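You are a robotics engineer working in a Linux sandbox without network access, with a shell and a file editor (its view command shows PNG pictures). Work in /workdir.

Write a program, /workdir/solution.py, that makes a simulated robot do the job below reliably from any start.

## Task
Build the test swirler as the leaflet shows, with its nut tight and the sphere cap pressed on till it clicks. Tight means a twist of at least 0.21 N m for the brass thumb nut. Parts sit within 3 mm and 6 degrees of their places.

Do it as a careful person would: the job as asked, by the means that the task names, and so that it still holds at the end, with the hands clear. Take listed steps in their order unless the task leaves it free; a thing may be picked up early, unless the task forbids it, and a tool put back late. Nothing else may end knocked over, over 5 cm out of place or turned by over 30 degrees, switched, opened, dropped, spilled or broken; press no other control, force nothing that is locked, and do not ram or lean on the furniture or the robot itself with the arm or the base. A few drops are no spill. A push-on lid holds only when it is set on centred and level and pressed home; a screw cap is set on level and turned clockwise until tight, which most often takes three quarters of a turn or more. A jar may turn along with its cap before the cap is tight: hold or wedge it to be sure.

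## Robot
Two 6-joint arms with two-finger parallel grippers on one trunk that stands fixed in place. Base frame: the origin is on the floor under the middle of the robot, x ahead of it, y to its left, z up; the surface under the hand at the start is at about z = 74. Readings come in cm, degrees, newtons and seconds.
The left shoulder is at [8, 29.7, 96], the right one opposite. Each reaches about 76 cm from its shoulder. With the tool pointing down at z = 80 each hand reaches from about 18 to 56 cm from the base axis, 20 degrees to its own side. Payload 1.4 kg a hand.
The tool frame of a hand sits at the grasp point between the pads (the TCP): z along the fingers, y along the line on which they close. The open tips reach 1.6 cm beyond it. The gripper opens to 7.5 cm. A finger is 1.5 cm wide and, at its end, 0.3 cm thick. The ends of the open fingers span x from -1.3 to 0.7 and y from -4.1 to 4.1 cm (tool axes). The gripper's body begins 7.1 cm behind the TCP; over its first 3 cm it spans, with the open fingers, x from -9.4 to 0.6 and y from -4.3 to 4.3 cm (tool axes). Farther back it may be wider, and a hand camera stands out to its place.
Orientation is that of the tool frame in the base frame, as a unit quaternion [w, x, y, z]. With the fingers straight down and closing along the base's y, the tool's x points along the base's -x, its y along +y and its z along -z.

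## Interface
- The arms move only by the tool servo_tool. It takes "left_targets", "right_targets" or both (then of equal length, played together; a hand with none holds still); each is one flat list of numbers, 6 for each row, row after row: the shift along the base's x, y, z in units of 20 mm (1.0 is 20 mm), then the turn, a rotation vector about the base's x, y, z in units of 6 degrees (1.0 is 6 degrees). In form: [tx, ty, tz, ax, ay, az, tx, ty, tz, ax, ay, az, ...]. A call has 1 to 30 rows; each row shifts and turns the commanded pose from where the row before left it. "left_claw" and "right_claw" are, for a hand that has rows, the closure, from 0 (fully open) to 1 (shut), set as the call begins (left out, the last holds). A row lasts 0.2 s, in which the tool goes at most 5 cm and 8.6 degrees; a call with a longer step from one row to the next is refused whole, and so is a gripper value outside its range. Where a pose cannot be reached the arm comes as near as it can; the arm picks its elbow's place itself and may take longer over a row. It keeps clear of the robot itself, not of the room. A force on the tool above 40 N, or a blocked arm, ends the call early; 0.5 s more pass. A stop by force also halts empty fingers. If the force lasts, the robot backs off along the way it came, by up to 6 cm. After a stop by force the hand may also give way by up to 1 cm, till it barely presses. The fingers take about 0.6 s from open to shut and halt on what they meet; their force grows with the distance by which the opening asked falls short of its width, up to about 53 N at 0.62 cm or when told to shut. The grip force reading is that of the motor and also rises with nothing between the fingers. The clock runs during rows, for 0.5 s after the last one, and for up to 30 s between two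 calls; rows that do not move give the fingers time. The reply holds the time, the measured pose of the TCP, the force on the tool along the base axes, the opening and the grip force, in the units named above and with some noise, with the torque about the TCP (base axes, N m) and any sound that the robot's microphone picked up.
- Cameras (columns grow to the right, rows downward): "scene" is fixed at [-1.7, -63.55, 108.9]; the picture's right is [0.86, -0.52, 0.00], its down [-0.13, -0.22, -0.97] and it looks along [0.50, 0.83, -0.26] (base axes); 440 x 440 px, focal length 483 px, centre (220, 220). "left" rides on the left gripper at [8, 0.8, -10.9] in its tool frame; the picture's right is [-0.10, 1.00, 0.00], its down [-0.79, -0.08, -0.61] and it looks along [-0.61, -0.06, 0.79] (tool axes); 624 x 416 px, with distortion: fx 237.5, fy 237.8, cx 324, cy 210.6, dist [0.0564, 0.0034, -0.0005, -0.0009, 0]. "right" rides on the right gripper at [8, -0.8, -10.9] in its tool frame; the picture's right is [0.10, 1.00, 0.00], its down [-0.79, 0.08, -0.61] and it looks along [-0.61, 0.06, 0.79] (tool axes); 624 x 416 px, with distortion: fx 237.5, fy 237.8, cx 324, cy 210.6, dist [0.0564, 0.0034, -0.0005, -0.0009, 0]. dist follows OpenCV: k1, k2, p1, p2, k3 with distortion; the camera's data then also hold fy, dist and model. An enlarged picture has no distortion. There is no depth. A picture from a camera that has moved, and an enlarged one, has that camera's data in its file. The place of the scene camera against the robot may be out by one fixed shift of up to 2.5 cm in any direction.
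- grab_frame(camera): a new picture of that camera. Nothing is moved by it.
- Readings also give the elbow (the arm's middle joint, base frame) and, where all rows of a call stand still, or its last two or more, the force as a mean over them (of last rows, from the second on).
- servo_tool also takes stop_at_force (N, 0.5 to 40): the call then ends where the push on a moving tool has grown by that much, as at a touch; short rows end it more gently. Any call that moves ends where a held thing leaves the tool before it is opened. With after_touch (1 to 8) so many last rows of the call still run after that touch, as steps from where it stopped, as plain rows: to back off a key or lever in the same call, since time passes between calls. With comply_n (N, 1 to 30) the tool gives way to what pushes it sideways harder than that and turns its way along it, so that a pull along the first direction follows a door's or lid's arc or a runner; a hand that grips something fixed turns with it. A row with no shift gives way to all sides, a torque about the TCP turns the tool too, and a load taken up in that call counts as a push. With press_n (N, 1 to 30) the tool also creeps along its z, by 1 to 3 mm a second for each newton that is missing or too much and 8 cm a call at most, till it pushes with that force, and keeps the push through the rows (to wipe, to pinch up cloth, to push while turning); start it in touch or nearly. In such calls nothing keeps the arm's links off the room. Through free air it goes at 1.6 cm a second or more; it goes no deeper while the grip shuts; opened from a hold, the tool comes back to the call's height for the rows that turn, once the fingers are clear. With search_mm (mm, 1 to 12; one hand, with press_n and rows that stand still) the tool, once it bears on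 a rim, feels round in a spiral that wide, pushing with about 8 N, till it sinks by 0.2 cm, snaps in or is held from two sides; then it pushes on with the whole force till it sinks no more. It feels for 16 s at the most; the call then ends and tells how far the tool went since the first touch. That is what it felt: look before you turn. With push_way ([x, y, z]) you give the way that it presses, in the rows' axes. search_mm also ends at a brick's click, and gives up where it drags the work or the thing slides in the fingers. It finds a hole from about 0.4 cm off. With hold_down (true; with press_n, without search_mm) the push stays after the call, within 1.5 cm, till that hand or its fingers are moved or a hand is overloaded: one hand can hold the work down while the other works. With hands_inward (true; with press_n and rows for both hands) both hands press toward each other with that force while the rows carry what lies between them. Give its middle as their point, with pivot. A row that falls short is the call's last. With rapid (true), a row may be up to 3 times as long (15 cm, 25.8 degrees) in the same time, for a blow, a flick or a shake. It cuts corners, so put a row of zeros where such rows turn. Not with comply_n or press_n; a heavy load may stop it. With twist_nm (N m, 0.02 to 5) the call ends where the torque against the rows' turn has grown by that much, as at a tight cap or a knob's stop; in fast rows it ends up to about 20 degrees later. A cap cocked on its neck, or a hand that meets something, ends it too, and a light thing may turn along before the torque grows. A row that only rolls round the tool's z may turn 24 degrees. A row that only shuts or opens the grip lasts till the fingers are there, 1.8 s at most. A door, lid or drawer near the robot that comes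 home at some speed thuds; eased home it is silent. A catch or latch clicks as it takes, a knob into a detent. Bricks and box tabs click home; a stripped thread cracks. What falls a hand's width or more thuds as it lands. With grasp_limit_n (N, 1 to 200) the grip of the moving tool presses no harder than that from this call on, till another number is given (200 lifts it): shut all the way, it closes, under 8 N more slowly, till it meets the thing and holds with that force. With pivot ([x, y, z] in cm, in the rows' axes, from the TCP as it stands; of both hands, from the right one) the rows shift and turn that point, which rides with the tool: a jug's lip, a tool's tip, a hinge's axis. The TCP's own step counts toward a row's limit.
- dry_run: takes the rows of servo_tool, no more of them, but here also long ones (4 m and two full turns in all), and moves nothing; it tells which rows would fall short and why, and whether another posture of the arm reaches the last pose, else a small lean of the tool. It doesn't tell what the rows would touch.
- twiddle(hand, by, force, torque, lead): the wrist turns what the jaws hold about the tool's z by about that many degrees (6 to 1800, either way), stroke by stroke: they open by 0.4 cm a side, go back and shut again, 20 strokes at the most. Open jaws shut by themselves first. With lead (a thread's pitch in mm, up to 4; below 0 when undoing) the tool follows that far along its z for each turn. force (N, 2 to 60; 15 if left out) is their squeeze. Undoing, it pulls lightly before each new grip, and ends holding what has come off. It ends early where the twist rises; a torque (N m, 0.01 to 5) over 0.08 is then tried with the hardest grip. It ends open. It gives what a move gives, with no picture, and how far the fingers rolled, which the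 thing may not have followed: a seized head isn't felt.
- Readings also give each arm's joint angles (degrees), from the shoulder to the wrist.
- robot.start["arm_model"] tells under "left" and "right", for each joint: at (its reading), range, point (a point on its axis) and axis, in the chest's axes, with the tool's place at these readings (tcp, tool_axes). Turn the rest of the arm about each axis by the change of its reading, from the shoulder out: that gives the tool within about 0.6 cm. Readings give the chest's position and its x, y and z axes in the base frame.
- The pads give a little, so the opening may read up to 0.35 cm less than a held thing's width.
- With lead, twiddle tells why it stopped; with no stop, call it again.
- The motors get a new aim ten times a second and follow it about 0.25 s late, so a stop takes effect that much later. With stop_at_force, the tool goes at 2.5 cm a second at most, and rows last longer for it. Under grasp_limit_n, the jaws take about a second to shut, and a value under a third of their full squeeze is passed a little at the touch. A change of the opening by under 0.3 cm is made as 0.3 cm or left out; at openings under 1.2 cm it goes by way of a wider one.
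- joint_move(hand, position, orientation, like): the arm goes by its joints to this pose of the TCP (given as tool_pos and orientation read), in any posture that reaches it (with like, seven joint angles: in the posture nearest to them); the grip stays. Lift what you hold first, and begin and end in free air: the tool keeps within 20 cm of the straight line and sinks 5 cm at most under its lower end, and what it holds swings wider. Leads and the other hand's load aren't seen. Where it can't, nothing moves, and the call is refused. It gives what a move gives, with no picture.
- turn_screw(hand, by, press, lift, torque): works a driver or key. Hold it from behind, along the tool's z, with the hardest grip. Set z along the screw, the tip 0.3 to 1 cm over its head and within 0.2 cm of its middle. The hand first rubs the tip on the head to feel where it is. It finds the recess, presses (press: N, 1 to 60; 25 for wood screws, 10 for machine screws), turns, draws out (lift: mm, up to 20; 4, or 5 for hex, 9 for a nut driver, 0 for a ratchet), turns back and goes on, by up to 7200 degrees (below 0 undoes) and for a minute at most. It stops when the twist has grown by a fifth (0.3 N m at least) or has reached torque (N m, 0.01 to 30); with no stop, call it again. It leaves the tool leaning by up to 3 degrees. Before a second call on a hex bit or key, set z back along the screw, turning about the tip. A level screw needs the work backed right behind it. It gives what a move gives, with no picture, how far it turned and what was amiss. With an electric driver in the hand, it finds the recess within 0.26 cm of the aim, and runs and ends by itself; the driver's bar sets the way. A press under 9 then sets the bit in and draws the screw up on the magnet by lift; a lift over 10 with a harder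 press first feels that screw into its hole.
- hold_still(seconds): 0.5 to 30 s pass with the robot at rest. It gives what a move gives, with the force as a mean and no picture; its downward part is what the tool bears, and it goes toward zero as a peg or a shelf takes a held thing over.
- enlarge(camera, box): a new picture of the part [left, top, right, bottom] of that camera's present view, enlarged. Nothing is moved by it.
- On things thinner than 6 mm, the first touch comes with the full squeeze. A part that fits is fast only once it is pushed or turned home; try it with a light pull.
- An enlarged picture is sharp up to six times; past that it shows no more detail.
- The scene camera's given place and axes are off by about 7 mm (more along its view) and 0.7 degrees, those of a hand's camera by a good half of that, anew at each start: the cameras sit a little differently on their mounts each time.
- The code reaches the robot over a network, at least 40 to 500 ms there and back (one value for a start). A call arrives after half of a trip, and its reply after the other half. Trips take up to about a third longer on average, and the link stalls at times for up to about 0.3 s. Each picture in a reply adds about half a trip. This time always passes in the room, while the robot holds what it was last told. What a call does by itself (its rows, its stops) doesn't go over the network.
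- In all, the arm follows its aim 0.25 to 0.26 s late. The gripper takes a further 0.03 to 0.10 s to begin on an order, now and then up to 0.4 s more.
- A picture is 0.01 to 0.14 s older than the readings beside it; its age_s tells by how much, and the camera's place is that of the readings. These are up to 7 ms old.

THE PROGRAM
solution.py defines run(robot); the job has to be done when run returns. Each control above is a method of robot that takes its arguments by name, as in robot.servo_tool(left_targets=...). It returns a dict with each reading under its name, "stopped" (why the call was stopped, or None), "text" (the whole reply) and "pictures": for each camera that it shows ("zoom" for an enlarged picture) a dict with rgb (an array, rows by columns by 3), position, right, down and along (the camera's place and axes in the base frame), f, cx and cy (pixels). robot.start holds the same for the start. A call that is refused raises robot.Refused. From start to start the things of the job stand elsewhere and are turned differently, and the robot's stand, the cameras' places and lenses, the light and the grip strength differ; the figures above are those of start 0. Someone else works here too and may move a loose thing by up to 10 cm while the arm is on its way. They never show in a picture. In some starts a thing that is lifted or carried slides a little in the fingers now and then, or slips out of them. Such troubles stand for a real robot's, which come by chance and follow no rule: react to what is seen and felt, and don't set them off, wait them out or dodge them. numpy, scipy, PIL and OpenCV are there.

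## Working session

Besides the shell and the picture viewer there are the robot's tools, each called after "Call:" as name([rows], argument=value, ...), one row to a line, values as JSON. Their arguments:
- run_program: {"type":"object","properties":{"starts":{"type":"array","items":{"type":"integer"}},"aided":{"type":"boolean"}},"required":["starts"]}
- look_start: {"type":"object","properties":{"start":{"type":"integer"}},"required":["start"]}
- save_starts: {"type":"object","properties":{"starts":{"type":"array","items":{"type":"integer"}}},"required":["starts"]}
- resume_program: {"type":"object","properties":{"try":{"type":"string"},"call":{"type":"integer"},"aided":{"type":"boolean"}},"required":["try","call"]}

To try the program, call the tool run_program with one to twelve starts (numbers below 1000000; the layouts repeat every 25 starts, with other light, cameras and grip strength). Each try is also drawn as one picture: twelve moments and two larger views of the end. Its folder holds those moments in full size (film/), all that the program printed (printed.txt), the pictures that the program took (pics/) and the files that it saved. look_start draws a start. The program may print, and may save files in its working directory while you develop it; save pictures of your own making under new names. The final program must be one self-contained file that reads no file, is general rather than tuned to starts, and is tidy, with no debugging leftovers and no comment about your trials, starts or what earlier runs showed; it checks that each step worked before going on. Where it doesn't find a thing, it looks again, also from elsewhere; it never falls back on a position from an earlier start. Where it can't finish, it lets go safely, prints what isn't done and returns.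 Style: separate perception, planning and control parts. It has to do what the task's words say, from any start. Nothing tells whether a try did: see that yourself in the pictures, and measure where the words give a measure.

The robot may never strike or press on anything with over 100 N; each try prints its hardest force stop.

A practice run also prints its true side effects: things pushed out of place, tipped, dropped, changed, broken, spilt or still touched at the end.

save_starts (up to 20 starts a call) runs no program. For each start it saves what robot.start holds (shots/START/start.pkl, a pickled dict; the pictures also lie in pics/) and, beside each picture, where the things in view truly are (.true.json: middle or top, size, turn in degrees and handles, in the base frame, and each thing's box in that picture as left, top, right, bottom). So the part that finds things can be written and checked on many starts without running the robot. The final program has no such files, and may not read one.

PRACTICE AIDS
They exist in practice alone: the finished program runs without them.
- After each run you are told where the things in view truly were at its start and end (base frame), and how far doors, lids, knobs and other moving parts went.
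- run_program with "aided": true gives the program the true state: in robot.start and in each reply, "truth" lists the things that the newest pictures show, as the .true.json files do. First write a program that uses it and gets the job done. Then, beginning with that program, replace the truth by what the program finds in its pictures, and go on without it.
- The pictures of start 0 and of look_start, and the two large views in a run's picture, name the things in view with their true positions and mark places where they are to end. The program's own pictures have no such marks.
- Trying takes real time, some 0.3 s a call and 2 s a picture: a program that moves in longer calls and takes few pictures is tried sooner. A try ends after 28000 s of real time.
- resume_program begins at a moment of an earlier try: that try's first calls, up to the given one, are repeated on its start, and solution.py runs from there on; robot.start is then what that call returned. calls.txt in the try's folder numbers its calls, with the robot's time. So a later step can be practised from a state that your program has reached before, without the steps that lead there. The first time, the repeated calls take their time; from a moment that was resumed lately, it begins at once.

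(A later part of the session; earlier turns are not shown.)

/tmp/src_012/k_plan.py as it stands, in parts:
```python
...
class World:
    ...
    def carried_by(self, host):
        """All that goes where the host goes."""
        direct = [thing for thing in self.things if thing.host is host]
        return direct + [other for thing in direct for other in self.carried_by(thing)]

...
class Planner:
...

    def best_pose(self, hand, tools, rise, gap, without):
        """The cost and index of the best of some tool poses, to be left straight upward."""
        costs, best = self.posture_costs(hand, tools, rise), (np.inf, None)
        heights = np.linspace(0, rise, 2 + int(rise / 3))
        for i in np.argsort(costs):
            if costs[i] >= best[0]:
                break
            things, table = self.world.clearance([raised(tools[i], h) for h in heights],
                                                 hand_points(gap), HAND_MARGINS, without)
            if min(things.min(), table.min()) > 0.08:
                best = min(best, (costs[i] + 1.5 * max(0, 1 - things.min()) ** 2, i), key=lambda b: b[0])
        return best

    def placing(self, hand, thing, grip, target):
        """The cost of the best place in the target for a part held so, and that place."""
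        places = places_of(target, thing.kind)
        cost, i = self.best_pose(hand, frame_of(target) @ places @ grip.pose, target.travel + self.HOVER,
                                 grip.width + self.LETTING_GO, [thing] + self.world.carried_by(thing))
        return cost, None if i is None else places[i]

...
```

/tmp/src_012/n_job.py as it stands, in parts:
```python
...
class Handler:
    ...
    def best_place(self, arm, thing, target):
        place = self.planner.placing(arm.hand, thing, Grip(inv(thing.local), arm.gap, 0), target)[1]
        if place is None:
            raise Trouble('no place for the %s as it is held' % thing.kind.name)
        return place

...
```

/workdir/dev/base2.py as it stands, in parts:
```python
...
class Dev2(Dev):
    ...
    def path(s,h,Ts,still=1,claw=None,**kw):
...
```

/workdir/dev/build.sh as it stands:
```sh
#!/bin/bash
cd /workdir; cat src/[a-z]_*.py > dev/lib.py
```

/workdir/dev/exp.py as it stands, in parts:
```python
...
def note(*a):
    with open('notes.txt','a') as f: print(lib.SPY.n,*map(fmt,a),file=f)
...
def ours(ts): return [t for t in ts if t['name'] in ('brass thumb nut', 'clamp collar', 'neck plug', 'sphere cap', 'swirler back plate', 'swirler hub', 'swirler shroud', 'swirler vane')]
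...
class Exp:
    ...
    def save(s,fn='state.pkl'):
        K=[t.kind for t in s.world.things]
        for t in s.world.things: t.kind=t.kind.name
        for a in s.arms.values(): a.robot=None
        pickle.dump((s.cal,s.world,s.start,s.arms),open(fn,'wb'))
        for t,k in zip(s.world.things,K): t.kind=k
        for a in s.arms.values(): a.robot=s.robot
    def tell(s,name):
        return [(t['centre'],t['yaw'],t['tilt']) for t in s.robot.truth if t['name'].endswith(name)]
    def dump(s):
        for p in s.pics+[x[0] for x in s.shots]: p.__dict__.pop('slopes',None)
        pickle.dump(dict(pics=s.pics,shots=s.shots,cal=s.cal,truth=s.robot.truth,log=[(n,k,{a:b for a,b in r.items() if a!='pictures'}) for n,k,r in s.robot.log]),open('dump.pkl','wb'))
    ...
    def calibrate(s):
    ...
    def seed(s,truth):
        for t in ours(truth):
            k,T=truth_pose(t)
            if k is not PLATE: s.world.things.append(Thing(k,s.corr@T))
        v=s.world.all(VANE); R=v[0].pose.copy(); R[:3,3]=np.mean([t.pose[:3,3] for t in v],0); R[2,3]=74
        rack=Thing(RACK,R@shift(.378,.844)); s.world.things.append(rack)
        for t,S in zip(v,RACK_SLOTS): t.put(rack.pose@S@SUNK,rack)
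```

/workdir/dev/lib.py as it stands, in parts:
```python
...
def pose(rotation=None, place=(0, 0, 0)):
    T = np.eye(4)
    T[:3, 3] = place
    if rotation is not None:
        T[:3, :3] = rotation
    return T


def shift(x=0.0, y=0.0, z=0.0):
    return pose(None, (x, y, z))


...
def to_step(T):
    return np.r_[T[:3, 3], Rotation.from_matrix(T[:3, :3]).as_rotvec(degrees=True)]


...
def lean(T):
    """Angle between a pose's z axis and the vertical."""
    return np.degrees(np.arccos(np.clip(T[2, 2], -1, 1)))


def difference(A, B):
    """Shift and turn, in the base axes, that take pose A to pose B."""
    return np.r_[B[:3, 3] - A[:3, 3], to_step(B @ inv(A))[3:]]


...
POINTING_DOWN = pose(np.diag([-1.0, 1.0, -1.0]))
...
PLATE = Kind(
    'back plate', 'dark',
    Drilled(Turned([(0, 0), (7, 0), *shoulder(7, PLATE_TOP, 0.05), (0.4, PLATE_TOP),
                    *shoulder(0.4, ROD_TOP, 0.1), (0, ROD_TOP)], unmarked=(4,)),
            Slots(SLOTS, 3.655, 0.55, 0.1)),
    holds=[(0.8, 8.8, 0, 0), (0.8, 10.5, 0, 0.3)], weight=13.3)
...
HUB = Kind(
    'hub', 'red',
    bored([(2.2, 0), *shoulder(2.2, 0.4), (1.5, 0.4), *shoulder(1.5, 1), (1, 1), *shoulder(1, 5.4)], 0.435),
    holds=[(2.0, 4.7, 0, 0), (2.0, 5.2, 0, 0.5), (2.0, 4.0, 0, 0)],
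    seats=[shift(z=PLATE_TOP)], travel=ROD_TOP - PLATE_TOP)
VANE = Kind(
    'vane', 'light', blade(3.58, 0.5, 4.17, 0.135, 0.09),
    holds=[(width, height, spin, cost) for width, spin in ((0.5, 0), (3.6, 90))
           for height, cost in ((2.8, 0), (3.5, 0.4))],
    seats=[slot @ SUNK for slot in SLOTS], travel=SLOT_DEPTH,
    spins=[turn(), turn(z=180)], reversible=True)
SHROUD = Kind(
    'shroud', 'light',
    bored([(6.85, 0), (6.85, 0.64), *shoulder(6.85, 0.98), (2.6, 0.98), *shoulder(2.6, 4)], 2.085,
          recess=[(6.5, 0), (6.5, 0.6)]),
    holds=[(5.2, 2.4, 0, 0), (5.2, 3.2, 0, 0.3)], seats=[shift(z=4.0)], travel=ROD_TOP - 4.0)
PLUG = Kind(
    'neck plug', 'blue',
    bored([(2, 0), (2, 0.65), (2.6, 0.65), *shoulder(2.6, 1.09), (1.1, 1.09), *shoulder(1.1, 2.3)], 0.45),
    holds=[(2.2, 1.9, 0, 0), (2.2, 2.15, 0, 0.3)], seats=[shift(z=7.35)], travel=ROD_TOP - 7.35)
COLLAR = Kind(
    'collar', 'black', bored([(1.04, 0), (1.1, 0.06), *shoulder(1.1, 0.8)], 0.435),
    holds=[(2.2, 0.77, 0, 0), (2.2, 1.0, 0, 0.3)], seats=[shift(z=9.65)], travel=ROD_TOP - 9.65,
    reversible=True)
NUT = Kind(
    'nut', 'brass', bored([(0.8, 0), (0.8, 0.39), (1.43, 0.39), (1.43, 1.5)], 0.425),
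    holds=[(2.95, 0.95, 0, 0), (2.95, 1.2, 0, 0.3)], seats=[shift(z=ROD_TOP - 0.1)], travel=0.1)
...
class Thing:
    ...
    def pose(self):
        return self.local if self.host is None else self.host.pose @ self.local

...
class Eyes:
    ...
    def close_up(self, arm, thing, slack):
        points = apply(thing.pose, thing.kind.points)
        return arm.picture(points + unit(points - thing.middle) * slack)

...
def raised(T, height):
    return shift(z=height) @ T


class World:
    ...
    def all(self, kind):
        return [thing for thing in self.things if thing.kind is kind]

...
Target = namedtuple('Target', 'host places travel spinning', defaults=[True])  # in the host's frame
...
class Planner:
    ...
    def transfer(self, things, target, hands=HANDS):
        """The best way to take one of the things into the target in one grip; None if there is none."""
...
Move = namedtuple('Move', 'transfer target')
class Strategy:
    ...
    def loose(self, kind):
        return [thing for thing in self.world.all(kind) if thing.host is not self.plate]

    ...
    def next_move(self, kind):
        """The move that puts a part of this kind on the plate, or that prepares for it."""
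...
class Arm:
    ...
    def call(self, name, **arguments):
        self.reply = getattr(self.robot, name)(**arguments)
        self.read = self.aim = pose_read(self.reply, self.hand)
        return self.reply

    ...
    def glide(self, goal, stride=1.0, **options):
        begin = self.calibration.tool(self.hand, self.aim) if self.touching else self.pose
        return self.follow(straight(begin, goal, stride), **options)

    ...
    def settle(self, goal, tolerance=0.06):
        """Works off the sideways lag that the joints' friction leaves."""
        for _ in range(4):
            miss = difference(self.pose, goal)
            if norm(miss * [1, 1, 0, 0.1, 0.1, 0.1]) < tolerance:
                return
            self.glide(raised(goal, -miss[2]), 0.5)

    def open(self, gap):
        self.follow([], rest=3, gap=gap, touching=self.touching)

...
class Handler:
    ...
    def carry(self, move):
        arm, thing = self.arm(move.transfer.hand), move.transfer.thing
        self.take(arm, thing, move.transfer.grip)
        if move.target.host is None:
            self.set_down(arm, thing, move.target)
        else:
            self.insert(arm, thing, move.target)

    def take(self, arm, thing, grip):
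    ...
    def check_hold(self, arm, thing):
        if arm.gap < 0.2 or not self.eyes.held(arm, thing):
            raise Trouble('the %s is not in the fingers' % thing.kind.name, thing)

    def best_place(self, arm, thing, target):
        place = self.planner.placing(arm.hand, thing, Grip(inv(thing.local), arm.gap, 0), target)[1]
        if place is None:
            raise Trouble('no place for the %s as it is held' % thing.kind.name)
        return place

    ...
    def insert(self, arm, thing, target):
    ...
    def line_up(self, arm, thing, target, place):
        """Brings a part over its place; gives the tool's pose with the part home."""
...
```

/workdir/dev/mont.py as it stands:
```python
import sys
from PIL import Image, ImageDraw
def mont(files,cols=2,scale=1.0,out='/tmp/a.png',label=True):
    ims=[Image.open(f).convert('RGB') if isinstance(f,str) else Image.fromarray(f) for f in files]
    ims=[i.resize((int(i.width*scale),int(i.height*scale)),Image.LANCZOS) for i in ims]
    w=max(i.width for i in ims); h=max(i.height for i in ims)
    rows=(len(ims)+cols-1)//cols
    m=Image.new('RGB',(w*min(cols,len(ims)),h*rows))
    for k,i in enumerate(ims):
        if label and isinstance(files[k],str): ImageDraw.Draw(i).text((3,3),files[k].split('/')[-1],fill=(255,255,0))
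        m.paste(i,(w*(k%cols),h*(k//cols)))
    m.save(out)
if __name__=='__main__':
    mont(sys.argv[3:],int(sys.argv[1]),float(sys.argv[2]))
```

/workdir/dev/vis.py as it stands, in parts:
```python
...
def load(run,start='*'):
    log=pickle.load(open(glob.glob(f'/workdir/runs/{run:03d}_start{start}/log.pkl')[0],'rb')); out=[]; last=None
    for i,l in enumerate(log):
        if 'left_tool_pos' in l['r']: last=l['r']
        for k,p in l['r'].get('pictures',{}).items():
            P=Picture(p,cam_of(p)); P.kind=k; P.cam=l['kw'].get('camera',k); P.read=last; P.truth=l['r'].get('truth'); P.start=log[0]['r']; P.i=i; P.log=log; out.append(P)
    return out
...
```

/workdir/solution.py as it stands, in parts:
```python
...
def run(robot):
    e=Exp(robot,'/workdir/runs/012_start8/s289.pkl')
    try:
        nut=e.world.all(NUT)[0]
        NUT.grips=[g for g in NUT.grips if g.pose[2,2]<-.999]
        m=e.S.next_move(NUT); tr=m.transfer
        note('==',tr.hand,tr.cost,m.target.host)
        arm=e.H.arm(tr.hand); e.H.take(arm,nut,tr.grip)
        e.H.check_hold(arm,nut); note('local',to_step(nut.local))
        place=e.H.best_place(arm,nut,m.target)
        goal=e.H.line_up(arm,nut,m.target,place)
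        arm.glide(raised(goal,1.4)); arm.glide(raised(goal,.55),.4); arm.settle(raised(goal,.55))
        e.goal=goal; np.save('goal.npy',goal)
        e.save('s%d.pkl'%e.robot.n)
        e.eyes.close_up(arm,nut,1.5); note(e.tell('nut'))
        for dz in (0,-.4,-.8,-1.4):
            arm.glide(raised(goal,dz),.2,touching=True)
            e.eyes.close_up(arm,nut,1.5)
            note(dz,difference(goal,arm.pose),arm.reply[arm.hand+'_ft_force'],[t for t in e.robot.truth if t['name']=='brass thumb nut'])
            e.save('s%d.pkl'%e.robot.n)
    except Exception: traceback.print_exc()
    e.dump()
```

Call:
resume_program(try="012_start8", call=431, aided=true)

```text
start 8: the program ran to its end; ended at 789 s after 12 calls; force stops 0; side effects: swirler nut is still touched; picture: runs/013_start8/film.png
truly, at the start (base frame, cm): swirler back plate middle [49.9, 7.2, 80.8], turned 87.0 degrees; swirler vane middle [45.6, 31.1, 76.5], turned -95.0 degrees; swirler vane middle [45.1, 24.3, 76.5], turned -95.0 degrees; swirler vane middle [49.4, 30.8, 76.5], turned -95.0 degrees; swirler vane middle [48.9, 24.0, 76.5], turned -95.0 degrees; swirler vane middle [53.2, 30.5, 76.5], turned -95.0 degrees; swirler vane middle [52.6, 23.7, 76.5], turned -95.0 degrees; swirler vane middle [57.0, 30.1, 76.5], turned -95.0 degrees; swirler vane middle [56.4, 23.4, 76.5], turned -95.0 degrees; swirler vane middle [60.8, 29.8, 76.5], turned -95.0 degrees; swirler hub middle [37.9, 31.3, 76.7], turned 37.0 degrees; swirler shroud middle [39.3, -15.8, 76.0], turned 36.0 degrees; neck plug middle [32.6, 17.8, 75.1], turned 135.0 degrees; clamp collar middle [53.3, -9.5, 74.4], turned 34.0 degrees; brass thumb nut middle [31.1, 7.1, 74.7], turned -154.0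 degrees; sphere cap middle [37.2, 2.4, 75.0], turned 76.0 degrees
truly, at the end (base frame, cm): swirler back plate middle [44.2, 12.2, 80.8], turned -148.0 degrees; swirler vane middle [48.8, 13.1, 76.5], turned -138.0 degrees; swirler vane middle [47.2, 15.9, 76.5], turned 82.0 degrees; swirler vane middle [41.1, 15.7, 76.5], turned -18.0 degrees; swirler vane middle [39.6, 12.8, 76.5], turned 22.0 degrees; swirler vane middle [48.0, 9.9, 76.9], turned -179.0 degrees; swirler vane middle [44.1, 16.9, 76.5], turned 122.0 degrees; swirler vane middle [42.7, 7.7, 76.5], turned -78.0 degrees; swirler vane middle [45.8, 7.9, 76.8], turned 142.0 degrees; swirler vane middle [40.2, 9.7, 76.5], turned -119.0 degrees; swirler hub middle [44.2, 12.2, 78.1], turned -27.0 degrees; swirler shroud middle [44.0, 12.1, 80.4], turned 56.0 degrees; neck plug middle [44.2, 12.2, 83.6], turned 91.0 degrees; clamp collar middle [44.2, 12.2, 85.1], turned -104.0 degrees; brass thumb nut middle [44.2, 12.1, 91.7], turned -59.0 degrees; sphere cap middle [37.2, 2.4, 75.0], turned 76.0 degrees
Traceback (most recent call last):
  File "solution.py", line 18, in run
    goal=e.H.line_up(arm,nut,m.target,place)
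  File "/workdir/dev/lib.py", line 1508, in line_up
    raise Trouble('the %s is not where it was' % target.host.kind.name, target.host)
lib.Trouble: the back plate is not where it was
```

```bash
cd /workdir; cat runs/013_start8/notes.txt; python3 - <<'E'
import sys; sys.path.insert(0,'dev')
from exp import *
d=pickle.load(open('runs/012_start8/dump.pkl','rb'))
for t in ours(d['truth']): print(t['name'],t['centre'],t['yaw'],t['tilt'])
E
diff <(head -431 runs/012_start8/calls.txt) <(head -431 runs/013_start8/calls.txt) | head; ls runs/013_start8/fits; python3 dev/mont.py 2 1 runs/013_start8/fits/*.jpg
```

```text
0 == left 0.29 <lib.Thing object at 0x7f940700b4d0>
3   fit nut 0.73 272 [-0.43 -0.17 0.20 -0.12 0.29 0.00]
8 shut nut 2.86 2.95 [0.01 0.06 -0.07] [0.04 -0.04 -0.08 0.18 -0.07 -0.04]
9 lifted [-0.27 0.08 2.94 0.02 0.45 -0.00] [0.1, -0.4, -0.8]
10   fit held nut 0.75 327 [-0.05 -0.05 0.07 -0.11 -0.02 -0.00]
10 local [0.00 -0.05 1.94 -155.76 90.01 -0.03]
12   fit back plate 0.42 1133 [0.11 0.15 0.57 0.79 -0.75 0.01]
swirler back plate [44.2, 12.1, 80.8] -149.0 0
swirler vane [48.8, 13.0, 76.5] -139.0 0
swirler vane [47.2, 15.7, 76.5] 81.0 0
swirler vane [41.1, 15.6, 76.5] -18.0 0
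swirler vane [39.6, 12.8, 76.5] 21.0 0
swirler vane [48.4, 9.8, 76.5] -178.0 0
swirler vane [44.1, 16.8, 76.5] 122.0 0
swirler vane [42.7, 7.7, 76.5] -78.0 0
swirler vane [45.9, 7.7, 76.5] 142.0 0
swirler vane [40.2, 9.6, 76.5] -119.0 0
swirler hub [44.2, 12.1, 78.1] -28.0 0
swirler shroud [44.2, 12.1, 80.0] 62.0 0
neck plug [44.2, 12.1, 82.5] 92.0 0
clamp collar [44.2, 12.1, 84.1] -104.0 0
brass thumb nut [31.1, 7.1, 74.7] -154.0 0
sphere cap [37.2, 2.4, 75.0] 76.0 87
179,431c179,431
< 179 307.9 s servo_tool
< 180 309.7 s servo_tool
< 181 309.8 s enlarge
< 182 311.8 s servo_tool
< 183 316.2 s servo_tool
< 184 316.3 s enlarge
< 185 318.1 s servo_tool
< 186 320.1 s servo_tool
< 187 321.6 s servo_tool
0003_nut.jpg
0010_nut.jpg
0012_plate.jpg
```

View /tmp/a.png

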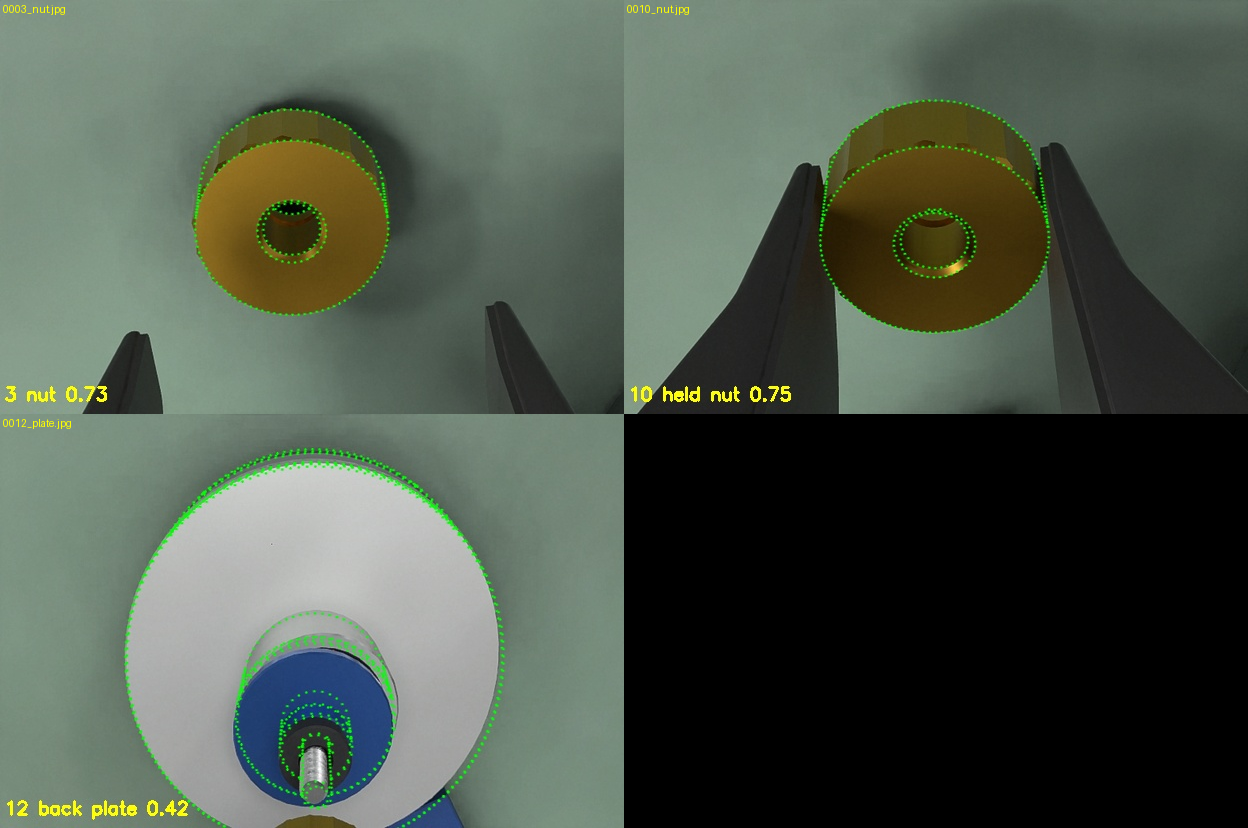

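```bash
cd /workdir; paste <(sed -n '140,146p;174,184p;300,302p;428,431p' runs/012_start8/calls.txt) <(sed -n '140,146p;174,184p;300,302p;428,431p' runs/013_start8/calls.txt); sed -n 1,60p runs/012_start8/notes.txt | cut -c1-150 | head -50
```

```text
140 241.7 s servo_tool	140 241.7 s servo_tool
141 243.5 s servo_tool	141 243.5 s servo_tool
142 243.6 s enlarge	142 243.6 s enlarge
143 245.2 s servo_tool	143 245.2 s servo_tool
144 249.9 s servo_tool	144 249.9 s servo_tool
145 249.9 s enlarge	145 249.9 s enlarge
146 251.9 s servo_tool	146 251.9 s servo_tool
174 299.4 s enlarge	174 299.4 s enlarge
175 301.3 s servo_tool	175 301.3 s servo_tool
176 302.9 s servo_tool	176 302.9 s servo_tool
177 304.1 s servo_tool	177 304.1 s servo_tool
178 306.5 s servo_tool	178 306.5 s servo_tool
179 307.9 s servo_tool	179 308.3 s servo_tool
180 309.7 s servo_tool	180 310.1 s servo_tool
181 309.8 s enlarge	181 310.2 s enlarge
182 311.8 s servo_tool	182 312.2 s servo_tool
183 316.2 s servo_tool	183 316.7 s servo_tool
184 316.3 s enlarge	184 316.8 s enlarge
300 526.7 s servo_tool	300 527.4 s servo_tool
301 529.1 s servo_tool	301 529.8 s servo_tool
302 530.7 s servo_tool	302 531.4 s servo_tool
428 761.6 s servo_tool	428 763.4 s servo_tool
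429 763.0 s servo_tool	429 765.0 s servo_tool
430 764.8 s servo_tool	430 766.8 s servo_tool
431 764.8 s enlarge	431 766.9 s enlarge
0 planned 0.22
0 == vane left 0.48 w 0.50 tilt 0.00 to back plate
3   fit rack 0.60 1359 [0.09 0.28 -0.23 0.39 0.44 0.09]
7 shut vane 0.42 0.50 [0.05 0.04 -0.06] [0.09 0.05 -0.10 -0.05 0.34 -0.05]
8 lifted [-0.27 0.01 2.88 -0.05 0.39 -0.00] [0.2, 0.1, -1.0]
9   fit held vane 0.55 460 [0.19 -0.05 0.03 -0.34 -0.26 -0.40]
11   fit back plate 0.69 1585 [0.10 -0.02 -0.10 0.00 0.12 -0.02]
12   fit held vane 0.51 440 [-0.01 -0.03 0.48 -0.11 -3.21 0.70]
15 mouth [0.04 0.03 0.03 -0.14 -0.02 -0.09]
16 in [-0.01 0.03 0.29 -0.07 0.13 -0.09] [-1.7, 0.0, 0.7]
19   fit back plate 0.72 1166 [-0.05 0.06 -0.09 -0.18 0.39 0.11]
19   fit vane 0.66 202 [-0.02 -0.00 0.03 -0.09 0.15 0.13]
19 seated [-0.02 -0.00 0.03 -0.09 0.15 0.13]
19 planned 0.19
19 == vane left 0.50 w 0.50 tilt 0.00 to back plate
22   fit rack 0.59 1226 [0.02 -0.06 -0.16 0.10 0.28 -0.03]
26 shut vane 0.39 0.50 [-0.00 -0.05 -0.01] [-0.00 -0.06 -0.10 0.21 0.29 0.15]
27 lifted [-0.28 -0.03 2.80 -0.19 0.74 -0.17] [-0.4, 0.4, -0.9]
28   fit held vane 0.55 455 [0.34 -0.07 0.04 -0.43 -0.72 -0.01]
31   fit back plate 0.73 1647 [-0.07 -0.13 -0.09 -0.18 0.19 -0.13]
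32   fit held vane 0.57 449 [-0.02 -0.01 0.03 -0.09 0.07 0.17]
35 mouth [0.04 -0.01 -0.23 0.14 0.00 -0.16]
36 in [0.16 -0.01 0.30 -0.24 -0.47 -0.16] [0.6, 0.1, 1.9]
39   fit back plate 0.75 1185 [0.03 0.03 -0.03 -0.27 0.14 0.07]
39   fit vane 0.63 202 [-0.01 0.00 0.05 0.05 0.03 -0.01]
39 seated [-0.01 0.00 0.05 0.05 0.03 -0.01]
39 planned 0.15
39 == vane left 0.51 w 0.50 tilt 0.00 to back plate
42   fit rack 0.62 830 [-0.11 -0.19 -0.28 0.26 0.25 0.03]
46 shut vane 0.42 0.50 [0.01 -0.01 -0.00] [0.06 -0.00 -0.02 0.26 0.10 -0.13]
47 lifted [-0.22 0.08 2.99 0.21 0.78 -0.09] [0.0, 0.5, 0.0]
48   fit held vane 0.56 460 [-0.03 -0.06 -0.10 -0.19 0.70 0.18]
50   fit back plate 0.65 1774 [0.06 0.05 -0.09 -0.03 0.11 0.01]
51   fit held vane 0.57 455 [0.01 -0.00 -0.01 0.09 -0.05 -0.03]
53 mouth [0.01 0.03 -0.05 -0.05 -0.16 -0.02]
54 in [0.03 0.01 0.38 -0.12 -0.00 0.08] [1.0, -0.1, 2.6]
57   fit back plate 0.59 1623 [-0.09 -0.06 0.00 -0.08 0.17 0.08]
57   fit vane 0.63 192 [-0.01 0.04 -0.01 0.26 -0.25 -0.05]
57 seated [-0.01 0.04 -0.01 0.26 -0.25 -0.05]
57 planned 0.16
57 == vane left 1.44 w 0.50 tilt 0.00 to back plate
60   fit rack 0.61 1000 [-0.13 0.16 -0.08 0.09 0.19 -0.15]
64 shut vane 0.42 0.50 [0.01 0.03 0.03] [0.10 -0.00 -0.01 -0.14 -0.26 0.02]
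65 lifted [-0.31 0.07 2.83 0.30 0.86 -0.09] [0.9, -0.6, -0.6]
66   fit held vane 0.52 455 [-0.15 -0.06 0.05 -0.74 -0.07 0.19]
68   fit back plate 0.64 1846 [0.11 0.08 -0.12 -0.05 0.16 -0.02]
69   fit held vane 0.57 460 [0.00 -0.00 0.01 0.18 0.15 0.01]
74 mouth [-0.02 -0.00 0.29 -0.21 0.13 0.12]
75 in [0.02 -0.00 0.37 -0.56 -0.20 0.01] [0.0, 0.3, 0.3]
78   fit back plate 0.57 1626 [-0.01 0.03 -0.08 -0.01 0.26 0.01]
```

```bash
cd /workdir; python3 - <<'E'
s=open('solution.py').read()
s=s.replace("        nut=e.world.all(NUT)[0]\n","        nut=e.world.all(NUT)[0]\n        for k,dz in ((SHROUD,.4),(PLUG,1.1),(COLLAR,1.05)): t=e.world.all(k)[0]; t.local=raised(t.local,dz)\n")
open('solution.py','w').write(s)
E
```

```text
(no output)
```

Call:
resume_program(try="012_start8", call=431, aided=true)

```text
start 8: the program ran to its end; ended at 788 s after 11 calls; force stops 0; side effects: swirler nut is still touched; picture: runs/014_start8/film.png
truly, at the start (base frame, cm): swirler back plate middle [49.9, 7.2, 80.8], turned 87.0 degrees; swirler vane middle [45.6, 31.1, 76.5], turned -95.0 degrees; swirler vane middle [45.1, 24.3, 76.5], turned -95.0 degrees; swirler vane middle [49.4, 30.8, 76.5], turned -95.0 degrees; swirler vane middle [48.9, 24.0, 76.5], turned -95.0 degrees; swirler vane middle [53.2, 30.5, 76.5], turned -95.0 degrees; swirler vane middle [52.6, 23.7, 76.5], turned -95.0 degrees; swirler vane middle [57.0, 30.1, 76.5], turned -95.0 degrees; swirler vane middle [56.4, 23.4, 76.5], turned -95.0 degrees; swirler vane middle [60.8, 29.8, 76.5], turned -95.0 degrees; swirler hub middle [37.9, 31.3, 76.7], turned 37.0 degrees; swirler shroud middle [39.3, -15.8, 76.0], turned 36.0 degrees; neck plug middle [32.6, 17.8, 75.1],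 turned 135.0 degrees; clamp collar middle [53.3, -9.5, 74.4], turned 34.0 degrees; brass thumb nut middle [31.1, 7.1, 74.7], turned -154.0 degrees; sphere cap middle [37.2, 2.4, 75.0], turned 76.0 degrees
truly, at the end (base frame, cm): swirler back plate middle [44.2, 12.2, 80.8], turned -148.0 degrees; swirler vane middle [39.6, 12.8, 76.5], turned 22.0 degrees; swirler vane middle [42.7, 7.7, 76.5], turned -78.0 degrees; swirler vane middle [45.8, 7.9, 76.8], turned 142.0 degrees; swirler vane middle [40.2, 9.7, 76.5], turned -119.0 degrees; swirler hub middle [44.2, 12.2, 78.1], turned -27.0 degrees; swirler shroud middle [44.0, 12.1, 80.4], turned 56.0 degrees; neck plug middle [44.2, 12.2, 83.6], turned 91.0 degrees; clamp collar middle [44.2, 12.2, 85.1], turned -104.0 degrees; brass thumb nut middle [44.2, 12.2, 91.6], turned -44.0 degrees; sphere cap middle [37.2, 2.4, 75.0], turned 76.0 degrees; vane holder middle [52.7, 27.1, 74.7], turned -95.0 degrees; rest button middle [39.1, -33.5, 76.3], turned -90.0 degrees; locating dowel middle [39.1, -38.5, 77.2], turned -90.0 degrees; short sphere post middle [44.3, -33.5, 77.7], turned -90.0 degrees; strap clamp middle [32.8, -45.7, 74.5], turned -90.0 degrees
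Traceback (most recent call last):
  File "solution.py", line 19, in run
    goal=e.H.line_up(arm,nut,m.target,place)
  File "/workdir/dev/lib.py", line 1508, in line_up
    raise Trouble('the %s is not where it was' % target.host.kind.name, target.host)
lib.Trouble: the back plate is not where it was
```

```bash
cd /workdir; cat runs/014_start8/notes.txt; ls runs/014_start8 runs/014_start8/pics | tail -32
```

```text
0 == left 0.29 <lib.Thing object at 0x7fcd5abe34d0>
3   fit nut 0.74 269 [-0.41 -0.13 0.17 -0.02 0.10 0.00]
7 shut nut 2.86 2.95 [-0.04 -0.01 -0.15] [-0.04 -0.01 -0.18 -0.05 0.23 0.11]
8 lifted [-0.07 0.08 3.07 0.23 0.49 -0.01] [0.6, -0.7, -2.2]
9   fit held nut 0.73 326 [-0.06 -0.05 0.07 0.03 0.06 0.00]
9 local [-0.08 -0.04 1.84 142.82 -109.37 0.22]
11   fit back plate 0.45 1171 [0.07 -0.02 0.12 -0.51 -0.21 0.00]
runs/014_start8:
calls.txt
dump.pkl
film
film.png
fits
notes.txt
pics
printed.txt
solution.py

runs/014_start8/pics:
486_zoom.json
486_zoom.png
489_zoom.json
489_zoom.png
495_zoom.json
495_zoom.png
497_zoom.json
497_zoom.png
```

```bash
cd /workdir; sed -i 's/^        nut=e.world.all(NUT)\[0\]$/        nut=e.world.all(NUT)[0]; Eyes.GOOD=.3/' solution.py; grep -n GOOD solution.py
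```

```text
11:        nut=e.world.all(NUT)[0]; Eyes.GOOD=.3
```

Call:
resume_program(try="012_start8", call=431, aided=true)

```text
start 8: the program ran to its end; ended at 800 s after 23 calls; force stops 0; side effects: swirler nut is still touched; picture: runs/015_start8/film.png
truly, at the start (base frame, cm): swirler back plate middle [49.9, 7.2, 80.8], turned 87.0 degrees; swirler vane middle [45.6, 31.1, 76.5], turned -95.0 degrees; swirler vane middle [45.1, 24.3, 76.5], turned -95.0 degrees; swirler vane middle [49.4, 30.8, 76.5], turned -95.0 degrees; swirler vane middle [48.9, 24.0, 76.5], turned -95.0 degrees; swirler vane middle [53.2, 30.5, 76.5], turned -95.0 degrees; swirler vane middle [52.6, 23.7, 76.5], turned -95.0 degrees; swirler vane middle [57.0, 30.1, 76.5], turned -95.0 degrees; swirler vane middle [56.4, 23.4, 76.5], turned -95.0 degrees; swirler vane middle [60.8, 29.8, 76.5], turned -95.0 degrees; swirler hub middle [37.9, 31.3, 76.7], turned 37.0 degrees; swirler shroud middle [39.3, -15.8, 76.0], turned 36.0 degrees; neck plug middle [32.6, 17.8, 75.1], turned 135.0 degrees; clamp collar middle [53.3, -9.5, 74.4], turned 34.0 degrees; brass thumb nut middle [31.1, 7.1, 74.7], turned -154.0 degrees; sphere cap middle [37.2, 2.4, 75.0], turned 76.0 degrees
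truly, at the end (base frame, cm): swirler back plate middle [44.2, 12.2, 80.8], turned -148.0 degrees; swirler vane middle [39.6, 12.8, 76.5], turned 22.0 degrees; swirler vane middle [42.7, 7.7, 76.5], turned -78.0 degrees; swirler vane middle [45.8, 7.9, 76.8], turned 142.0 degrees; swirler vane middle [40.2, 9.7, 76.5], turned -119.0 degrees; swirler shroud middle [44.0, 12.1, 80.3], turned 56.0 degrees; neck plug middle [44.2, 12.2, 83.5], turned 91.0 degrees; clamp collar middle [44.2, 12.2, 85.1], turned -104.0 degrees; brass thumb nut middle [44.2, 12.2, 87.2], turned -44.0 degrees; sphere cap middle [37.2, 2.4, 75.0], turned 76.0 degrees; vane holder middle [52.7, 27.1, 74.7], turned -95.0 degrees; rest button middle [39.1, -33.5, 76.3], turned -90.0 degrees; locating dowel middle [39.1, -38.5, 77.2], turned -90.0 degrees; short sphere post middle [44.3, -33.5, 77.7], turned -90.0 degrees; strap clamp middle [32.8, -45.7, 74.5], turned -90.0 degrees; rest button middle [44.3, -38.5, 76.3], turned -90.0 degrees
```

```bash
cd /workdir; cat runs/015_start8/notes.txt; ls runs/015_start8; python3 dev/mont.py 3 0.7 $(ls runs/015_start8/pics/*.png | tail -6)
```

```text
0 == left 0.29 <lib.Thing object at 0x7f01373df4d0>
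3   fit nut 0.76 269 [-0.40 -0.12 0.18 -0.04 0.13 0.00]
7 shut nut 2.86 2.95 [0.02 0.04 -0.08] [0.00 0.07 -0.08 0.02 0.04 -0.14]
8 lifted [-0.14 0.14 2.91 0.39 0.55 -0.01] [-0.4, -0.4, -1.3]
9   fit held nut 0.75 319 [-0.06 -0.05 0.08 -0.04 -0.19 0.00]
9 local [-0.11 -0.05 1.95 -142.60 109.70 -0.34]
11   fit back plate 0.46 1174 [0.10 0.11 0.10 0.17 -0.04 0.00]
12   fit held nut 0.73 328 [0.00 -0.00 0.00 0.11 0.27 0.00]
15 [([44.2, 12.3, 88.8], -44.0, 0)]
17 0 [0.02 0.07 0.06 0.01 0.06 0.27] [-0.5, 0.0, -0.4] [{'name': 'brass thumb nut', 'centre': [44.2, 12.3, 88.4], 'size': [3.0, 3.0, 1.5], 'yaw': -44.0, 'tilt': 0, 'foot_top_z': [87.6, 89.1]}]
19 -0.40 [0.02 -0.03 -0.34 -0.07 0.05 0.23] [-0.2, -0.6, 0.2] [{'name': 'brass thumb nut', 'centre': [44.2, 12.2, 88.0], 'size': [3.0, 3.0, 1.5], 'yaw': -44.0, 'tilt': 0, 'foot_top_z': [87.2, 88.7]}]
21 -0.80 [0.00 0.00 -0.59 -0.11 -0.02 0.25] [-0.5, 0.1, -0.2] [{'name': 'brass thumb nut', 'centre': [44.2, 12.2, 87.7], 'size': [3.0, 3.0, 1.5], 'yaw': -44.0, 'tilt': 0, 'foot_top_z': [86.9, 88.5]}]
23 -1.40 [0.02 -0.03 -1.17 -0.15 -0.18 0.16] [-0.3, 0.3, -1.0] [{'name': 'brass thumb nut', 'centre': [44.2, 12.2, 87.2], 'size': [3.0, 3.0, 1.5], 'yaw': -44.0, 'tilt': 1, 'foot_top_z': [86.4, 87.9]}]
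calls.txt
dump.pkl
film
film.png
fits
goal.npy
notes.txt
pics
printed.txt
s14.pkl
s17.pkl
s19.pkl
s21.pkl
s23.pkl
solution.py
```

View /tmp/a.png

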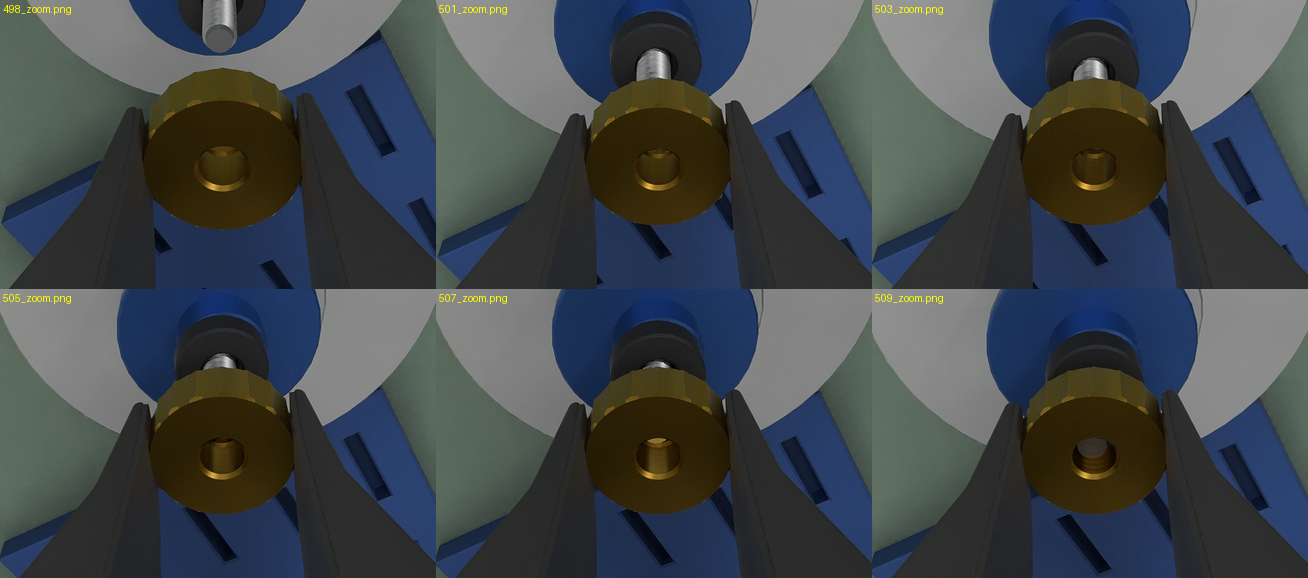

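```bash
cd /workdir; cat runs/011_start8/solution.py; cat runs/009_start8/solution.py | head -30
```

```text
import sys; sys.path.insert(0,'/workdir/dev')
from exp import *
import traceback,time
def do(e,m):
    tr=m.transfer
    note('==',tr.thing.kind.name,tr.hand,tr.cost,'w',tr.grip.width,'tilt',lean(tr.thing.pose@tr.grip.pose@POINTING_DOWN),'to',m.target.host and m.target.host.kind.name)
    e.H.carry(m)
def run(robot):
    e=Exp(robot); e.calibrate()
    seen={}
    for t in robot.start['truth']+[t for p in e.pics for t in p.truth]:
        if t['name']!='swirler vane': seen[t['name']]=t
        else: seen[tuple(np.round(t['centre'],0))]=t
    e.seed(seen.values()); e.save('s0.pkl')
    try:
        plate=e.world.all(PLATE)[0]; tg=Target(None,[shift(45,11,74)],0)
        do(e,Move(e.plan.transfer([plate],tg,('left',)),tg)); note(e.tell('plate'))
        for kind in (HUB,VANE,SHROUD,PLUG,COLLAR):
            while e.S.loose(kind):
                t=time.process_time(); m=e.S.next_move(kind); note('planned',time.process_time()-t)
                do(e,m); e.save('s%d.pkl'%e.robot.n)
    except Exception: traceback.print_exc()
    e.dump()
import sys; sys.path.insert(0,'/workdir/dev')
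from exp import *
import traceback
def move(e,things,target,hands=HANDS):
    tr=e.plan.transfer(things,target,hands)
    if tr is None: note('no transfer',things[0].kind.name); return False
    note('==',tr.thing.kind.name,tr.hand,tr.cost,'w',tr.grip.width,to_step(inv(POINTING_DOWN)@tr.grip.pose))
    a=e.H.take(tr); note('lifted',a.reply[a.hand+'_ft_force'])
    place=e.H.put(a,tr.thing,target); e.H.release(a,tr.thing,place,target.host); return tr.thing
def run(robot):
    e=Exp(robot); e.calibrate()
    seen={}
    for t in robot.start['truth']+[t for p in e.pics for t in p.truth]:
        if t['name']!='swirler vane': seen[t['name']]=t
        else: seen[tuple(np.round(t['centre'],0))]=t
    e.seed(seen.values()); e.save('s0.pkl')
    try:
        plate=e.world.all(PLATE)[0]
        move(e,[plate],Target(None,[shift(45,11,74)],0),('left',)); note(e.tell('plate')); e.save('s1.pkl')
        move(e,e.world.all(HUB),Target(plate,HUB.seats,HUB.travel)); note(e.tell('hub'),e.tell('plate')); e.save('s2.pkl')
        seats=list(VANE.seats)
        for k in range(3):
            v=move(e,[t for t in e.world.all(VANE) if t.host is not plate],Target(plate,seats,VANE.travel))
            if not v: break
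            seats=[S for S in seats if norm(S[:2,3]-v.local[:2,3])>1]; note([t for t in e.tell('vane') if t[0][1]<20])
    except Exception: traceback.print_exc()
    e.dump()
```

```bash
cd /workdir; cat > solution.py <<'E'
import sys; sys.path.insert(0,'/workdir/dev')
from exp import *
import traceback,time
def do(e,m):
    tr=m.transfer
    note('==',tr.thing.kind.name,tr.hand,tr.cost,'w',tr.grip.width,'tilt',lean(tr.thing.pose@tr.grip.pose@POINTING_DOWN),'to',m.target.host and m.target.host.kind.name)
    e.H.carry(m)
def run(robot):
    e=Exp(robot); e.calibrate()
    seen={}
    for t in robot.start['truth']+[t for p in e.pics for t in p.truth]:
        if t['name']!='swirler vane': seen[t['name']]=t
        else: seen[tuple(np.round(t['centre'],0))]=t
    e.seed(seen.values()); e.save('s0.pkl')
    try:
        plate=e.world.all(PLATE)[0]; tg=Target(None,[shift(45,11,74)],0)
        do(e,Move(e.plan.transfer([plate],tg,('left',)),tg)); note(e.tell('plate'))
        for kind in (HUB,VANE,SHROUD,PLUG,COLLAR):
            while e.S.loose(kind):
                t=time.process_time(); m=e.S.next_move(kind); note('planned',time.process_time()-t)
                do(e,m); e.save('s%d.pkl'%e.robot.n)
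        nut=e.world.all(NUT)[0]
        NUT.grips=[g for g in NUT.grips if g.pose[2,2]<-.999]
        m=e.S.next_move(NUT); tr=m.transfer
        arm=e.H.arm(tr.hand); e.H.take(arm,nut,tr.grip)
        e.H.check_hold(arm,nut); note('local',to_step(nut.local))
        place=e.H.best_place(arm,nut,m.target)
        goal=e.H.line_up(arm,nut,m.target,place)
        arm.glide(raised(goal,1.4)); arm.glide(raised(goal,.55),.4); arm.settle(raised(goal,.55))
        np.save('goal.npy',goal)
        for dz in (-1.2,-2,-2.5,-3,-3.5):
            arm.glide(raised(goal,dz),.3,touching=True)
            e.eyes.close_up(arm,nut,1.5)
            note(dz,difference(goal,arm.pose),arm.reply[arm.hand+'_ft_force'],e.tell('brass thumb nut'),arm.reply['text'][-150:])
        e.save('s%d.pkl'%e.robot.n)
        for k in range(8):
            r=arm.call('twiddle',hand=arm.hand,by=180,lead=1.25,torque=0.3); note(r['text'])
            e.eyes.close_up(arm,nut,1.5); note(difference(goal,arm.pose),e.tell('brass thumb nut'),e.tell('plate'))
            if r['stopped']: break
    except Exception: traceback.print_exc()
    e.dump()
E
```

```text
(no output)
```

Call:
run_program(starts=[8], aided=true)

```text
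start 8: the program ran to its end; ended at 666 s after 378 calls; force stops 0; side effects: swirler collar is still touched; picture: runs/016_start8/film.png
truly, at the start (base frame, cm): swirler back plate middle [49.9, 7.2, 80.8], turned 87.0 degrees; swirler vane middle [45.6, 31.1, 76.5], turned -95.0 degrees; swirler vane middle [45.1, 24.3, 76.5], turned -95.0 degrees; swirler vane middle [49.4, 30.8, 76.5], turned -95.0 degrees; swirler vane middle [48.9, 24.0, 76.5], turned -95.0 degrees; swirler vane middle [53.2, 30.5, 76.5], turned -95.0 degrees; swirler vane middle [52.6, 23.7, 76.5], turned -95.0 degrees; swirler vane middle [57.0, 30.1, 76.5], turned -95.0 degrees; swirler vane middle [56.4, 23.4, 76.5], turned -95.0 degrees; swirler vane middle [60.8, 29.8, 76.5], turned -95.0 degrees; swirler hub middle [37.9, 31.3, 76.7], turned 37.0 degrees; swirler shroud middle [39.3, -15.8, 76.0], turned 36.0 degrees; neck plug middle [32.6, 17.8, 75.1], turned 135.0 degrees; clamp collar middle [53.3, -9.5, 74.4], turned 34.0 degrees; brass thumb nut middle [31.1, 7.1, 74.7], turned -154.0 degrees; sphere cap middle [37.2, 2.4, 75.0], turned 76.0 degrees
truly, at the end (base frame, cm): swirler back plate middle [44.0, 12.2, 80.8], turned -169.0 degrees; swirler vane middle [48.7, 11.5, 76.5], turned -159.0 degrees; swirler vane middle [41.1, 8.6, 76.5], turned 81.0 degrees; swirler vane middle [48.1, 14.6, 76.5], turned -119.0 degrees; swirler vane middle [40.0, 14.5, 76.5], turned 1.0 degrees; swirler vane middle [42.4, 16.6, 76.5], turned -39.0 degrees; swirler vane middle [47.1, 8.6, 76.5], turned -19.0 degrees; swirler vane middle [45.6, 16.7, 76.5], turned 100.0 degrees; swirler vane middle [44.1, 7.5, 76.5], turned 121.0 degrees; swirler hub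 middle [44.0, 12.2, 78.1], turned -48.0 degrees; swirler shroud middle [43.9, 12.2, 80.0], turned 72.0 degrees; neck plug middle [44.0, 12.2, 82.5], turned 175.0 degrees; clamp collar middle [53.0, -9.7, 77.2], turned 34.0 degrees; brass thumb nut middle [31.1, 7.1, 74.7], turned -154.0 degrees; sphere cap middle [37.2, 2.4, 75.0], turned 76.0 degrees; heel post middle [49.5, -33.5, 77.2], turned -90.0 degrees
left fingers 0.89 True 5; left fingers 0.87 True 1; 0.75/0 0.71/2 0.80/11 0.80/11 0.80/8 0.79/7 0.79/6 
right fingers 0.92 True 1; right fingers 0.87 True 2; 0.80/6 0.84/5 0.84/13 0.85/9 0.84/32 0.81/9 0.84/10 
frame [49.99  6.05 85.19] [49.9  7.2 87. ]
Traceback (most recent call last):
  File "solution.py", line 21, in run
    do(e,m); e.save('s%d.pkl'%e.robot.n)
    ~~^^^^^
  File "solution.py", line 7, in do
    e.H.carry(m)
    ~~~~~~~~~^^^
  File "/workdir/dev/lib.py", line 1427, in carry
    self.set_down(arm, thing, move.target)
    ~~~~~~~~~~~~~^^^^^^^^^^^^^^^^^^^^^^^^^
  File "/workdir/dev/lib.py", line 1475, in set_down
    place = self.best_place(arm, thing, target)
  File "/workdir/dev/lib.py", line 1471, in best_place
    raise Trouble('no place for the %s as it is held' % thing.kind.name)
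lib.Trouble: no place for the collar as it is held
```

```bash
cd /workdir; grep -n "==\|seated\|STOP" runs/016_start8/notes.txt | cut -c1-110; tail -8 runs/016_start8/notes.txt; ls runs/016_start8/*.pkl | tr '\n' ' '
```

```text
1:67 == back plate left 0.94 w 0.80 tilt 15.00 to None
9:83 == hub left 1.44 w 2.00 tilt 25.00 to back plate
21:106 seated [-0.02 0.02 0.08 0.07 -0.17 -0.00]
23:106 == vane left 0.40 w 0.50 tilt 0.00 to back plate
34:129 seated [0.04 -0.00 0.19 0.16 0.43 0.74]
36:129 == vane left 0.42 w 3.60 tilt 0.00 to back plate
47:148 seated [0.02 -0.01 0.11 0.69 0.17 -0.09]
49:148 == vane left 0.47 w 0.50 tilt 0.00 to back plate
60:170 seated [0.03 -0.01 0.15 0.02 0.36 0.11]
62:170 == vane left 0.68 w 3.60 tilt 0.00 to back plate
73:190 seated [-0.02 0.00 0.07 0.47 -0.15 0.01]
75:190 == vane left 0.70 w 0.50 tilt 0.00 to back plate
86:210 seated [0.03 0.00 0.13 -0.08 0.25 -0.11]
88:210 == vane left 0.80 w 0.50 tilt 0.00 to back plate
99:231 seated [-0.03 -0.02 0.12 -0.13 -0.12 0.48]
101:231 == vane left 2.04 w 0.50 tilt 0.00 to back plate
112:250 seated [-0.03 0.03 0.15 0.11 -0.39 -0.49]
114:250 == back plate left 1.23 w 0.80 tilt 15.00 to None
121:266 == vane left 1.17 w 0.50 tilt 0.00 to back plate
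132:287 seated [0.04 -0.01 0.12 -0.02 0.34 0.72]
134:287 == vane left 1.03 w 3.60 tilt 25.00 to rack
145:306 seated [0.10 0.11 -0.03 0.87 0.06 -0.11]
147:306 == vane left 0.99 w 0.50 tilt 0.00 to back plate
158:327 seated [-0.04 0.02 0.19 0.03 -0.33 -0.37]
160:327 == shroud left 1.33 w 5.20 tilt 25.00 to back plate
172:349 seated [-0.07 0.10 0.04 -0.22 -0.02 -0.00]
174:349 == neck plug left 0.61 w 2.20 tilt 0.00 to back plate
186:369 seated [-0.05 -0.05 0.01 -0.09 0.10 0.00]
188:369 == collar right 0.80 w 2.20 tilt 0.00 to None
369   fit back plate 0.69 538 [0.04 -0.02 -0.09 0.02 0.16 -0.00]
369   fit neck plug 0.73 383 [-0.05 -0.05 0.01 -0.09 0.10 0.00]
369 seated [-0.05 -0.05 0.01 -0.09 0.10 0.00]
369 planned 1.27
369 == collar right 0.80 w 2.20 tilt 0.00 to None
373   fit collar 0.80 341 [-0.01 -0.28 -0.26 0.08 0.01 -0.00]
377 shut collar 2.07 2.20 [0.04 -0.03 -0.11] [0.08 0.01 -0.10 -0.04 0.37 0.12]
378 lifted [-0.24 -0.14 2.82 -0.27 0.43 0.01] [0.0, 0.4, -0.6]
runs/016_start8/dump.pkl runs/016_start8/s0.pkl runs/016_start8/s106.pkl runs/016_start8/s129.pkl runs/016_start8/s148.pkl runs/016_start8/s170.pkl runs/016_start8/s190.pkl runs/016_start8/s210.pkl runs/016_start8/s231.pkl runs/016_start8/s250.pkl runs/016_start8/s266.pkl runs/016_start8/s287.pkl runs/016_start8/s306.pkl runs/016_start8/s327.pkl runs/016_start8/s349.pkl runs/016_start8/s369.pkl 
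```

```bash
cd /workdir; python3 - <<'E'
s=open('src/k_plan.py').read()
s=s.replace("def best_pose(self, hand, tools, rise, gap, without):","def best_pose(self, hand, tools, rise, gap, without, least=0.08):")
s=s.replace("if min(things.min(), table.min()) > 0.08:","if min(things.min(), table.min()) > least:")
s=s.replace("def placing(self, hand, thing, grip, target):","def placing(self, hand, thing, grip, target, least=0.08):")
s=s.replace("grip.width + self.LETTING_GO, [thing] + self.world.carried_by(thing))\n        return cost, None","grip.width + self.LETTING_GO, [thing] + self.world.carried_by(thing), least)\n        return cost, None")
open('src/k_plan.py','w').write(s)
s=open('src/n_job.py').read()
s=s.replace("arm.gap, 0), target)[1]","arm.gap, 0), target, -0.3)[1]")
open('src/n_job.py','w').write(s)
s=open('solution.py').read()
a=s.index("    e=Exp(robot); e.calibrate()"); b=s.index("        for kind in (HUB")
s=s[:a]+"    e=Exp(robot,'/workdir/runs/016_start8/s369.pkl')\n    try:\n"+s[b:]
open('solution.py','w').write(s)
E
./dev/build.sh
```

```text
(no output)
```

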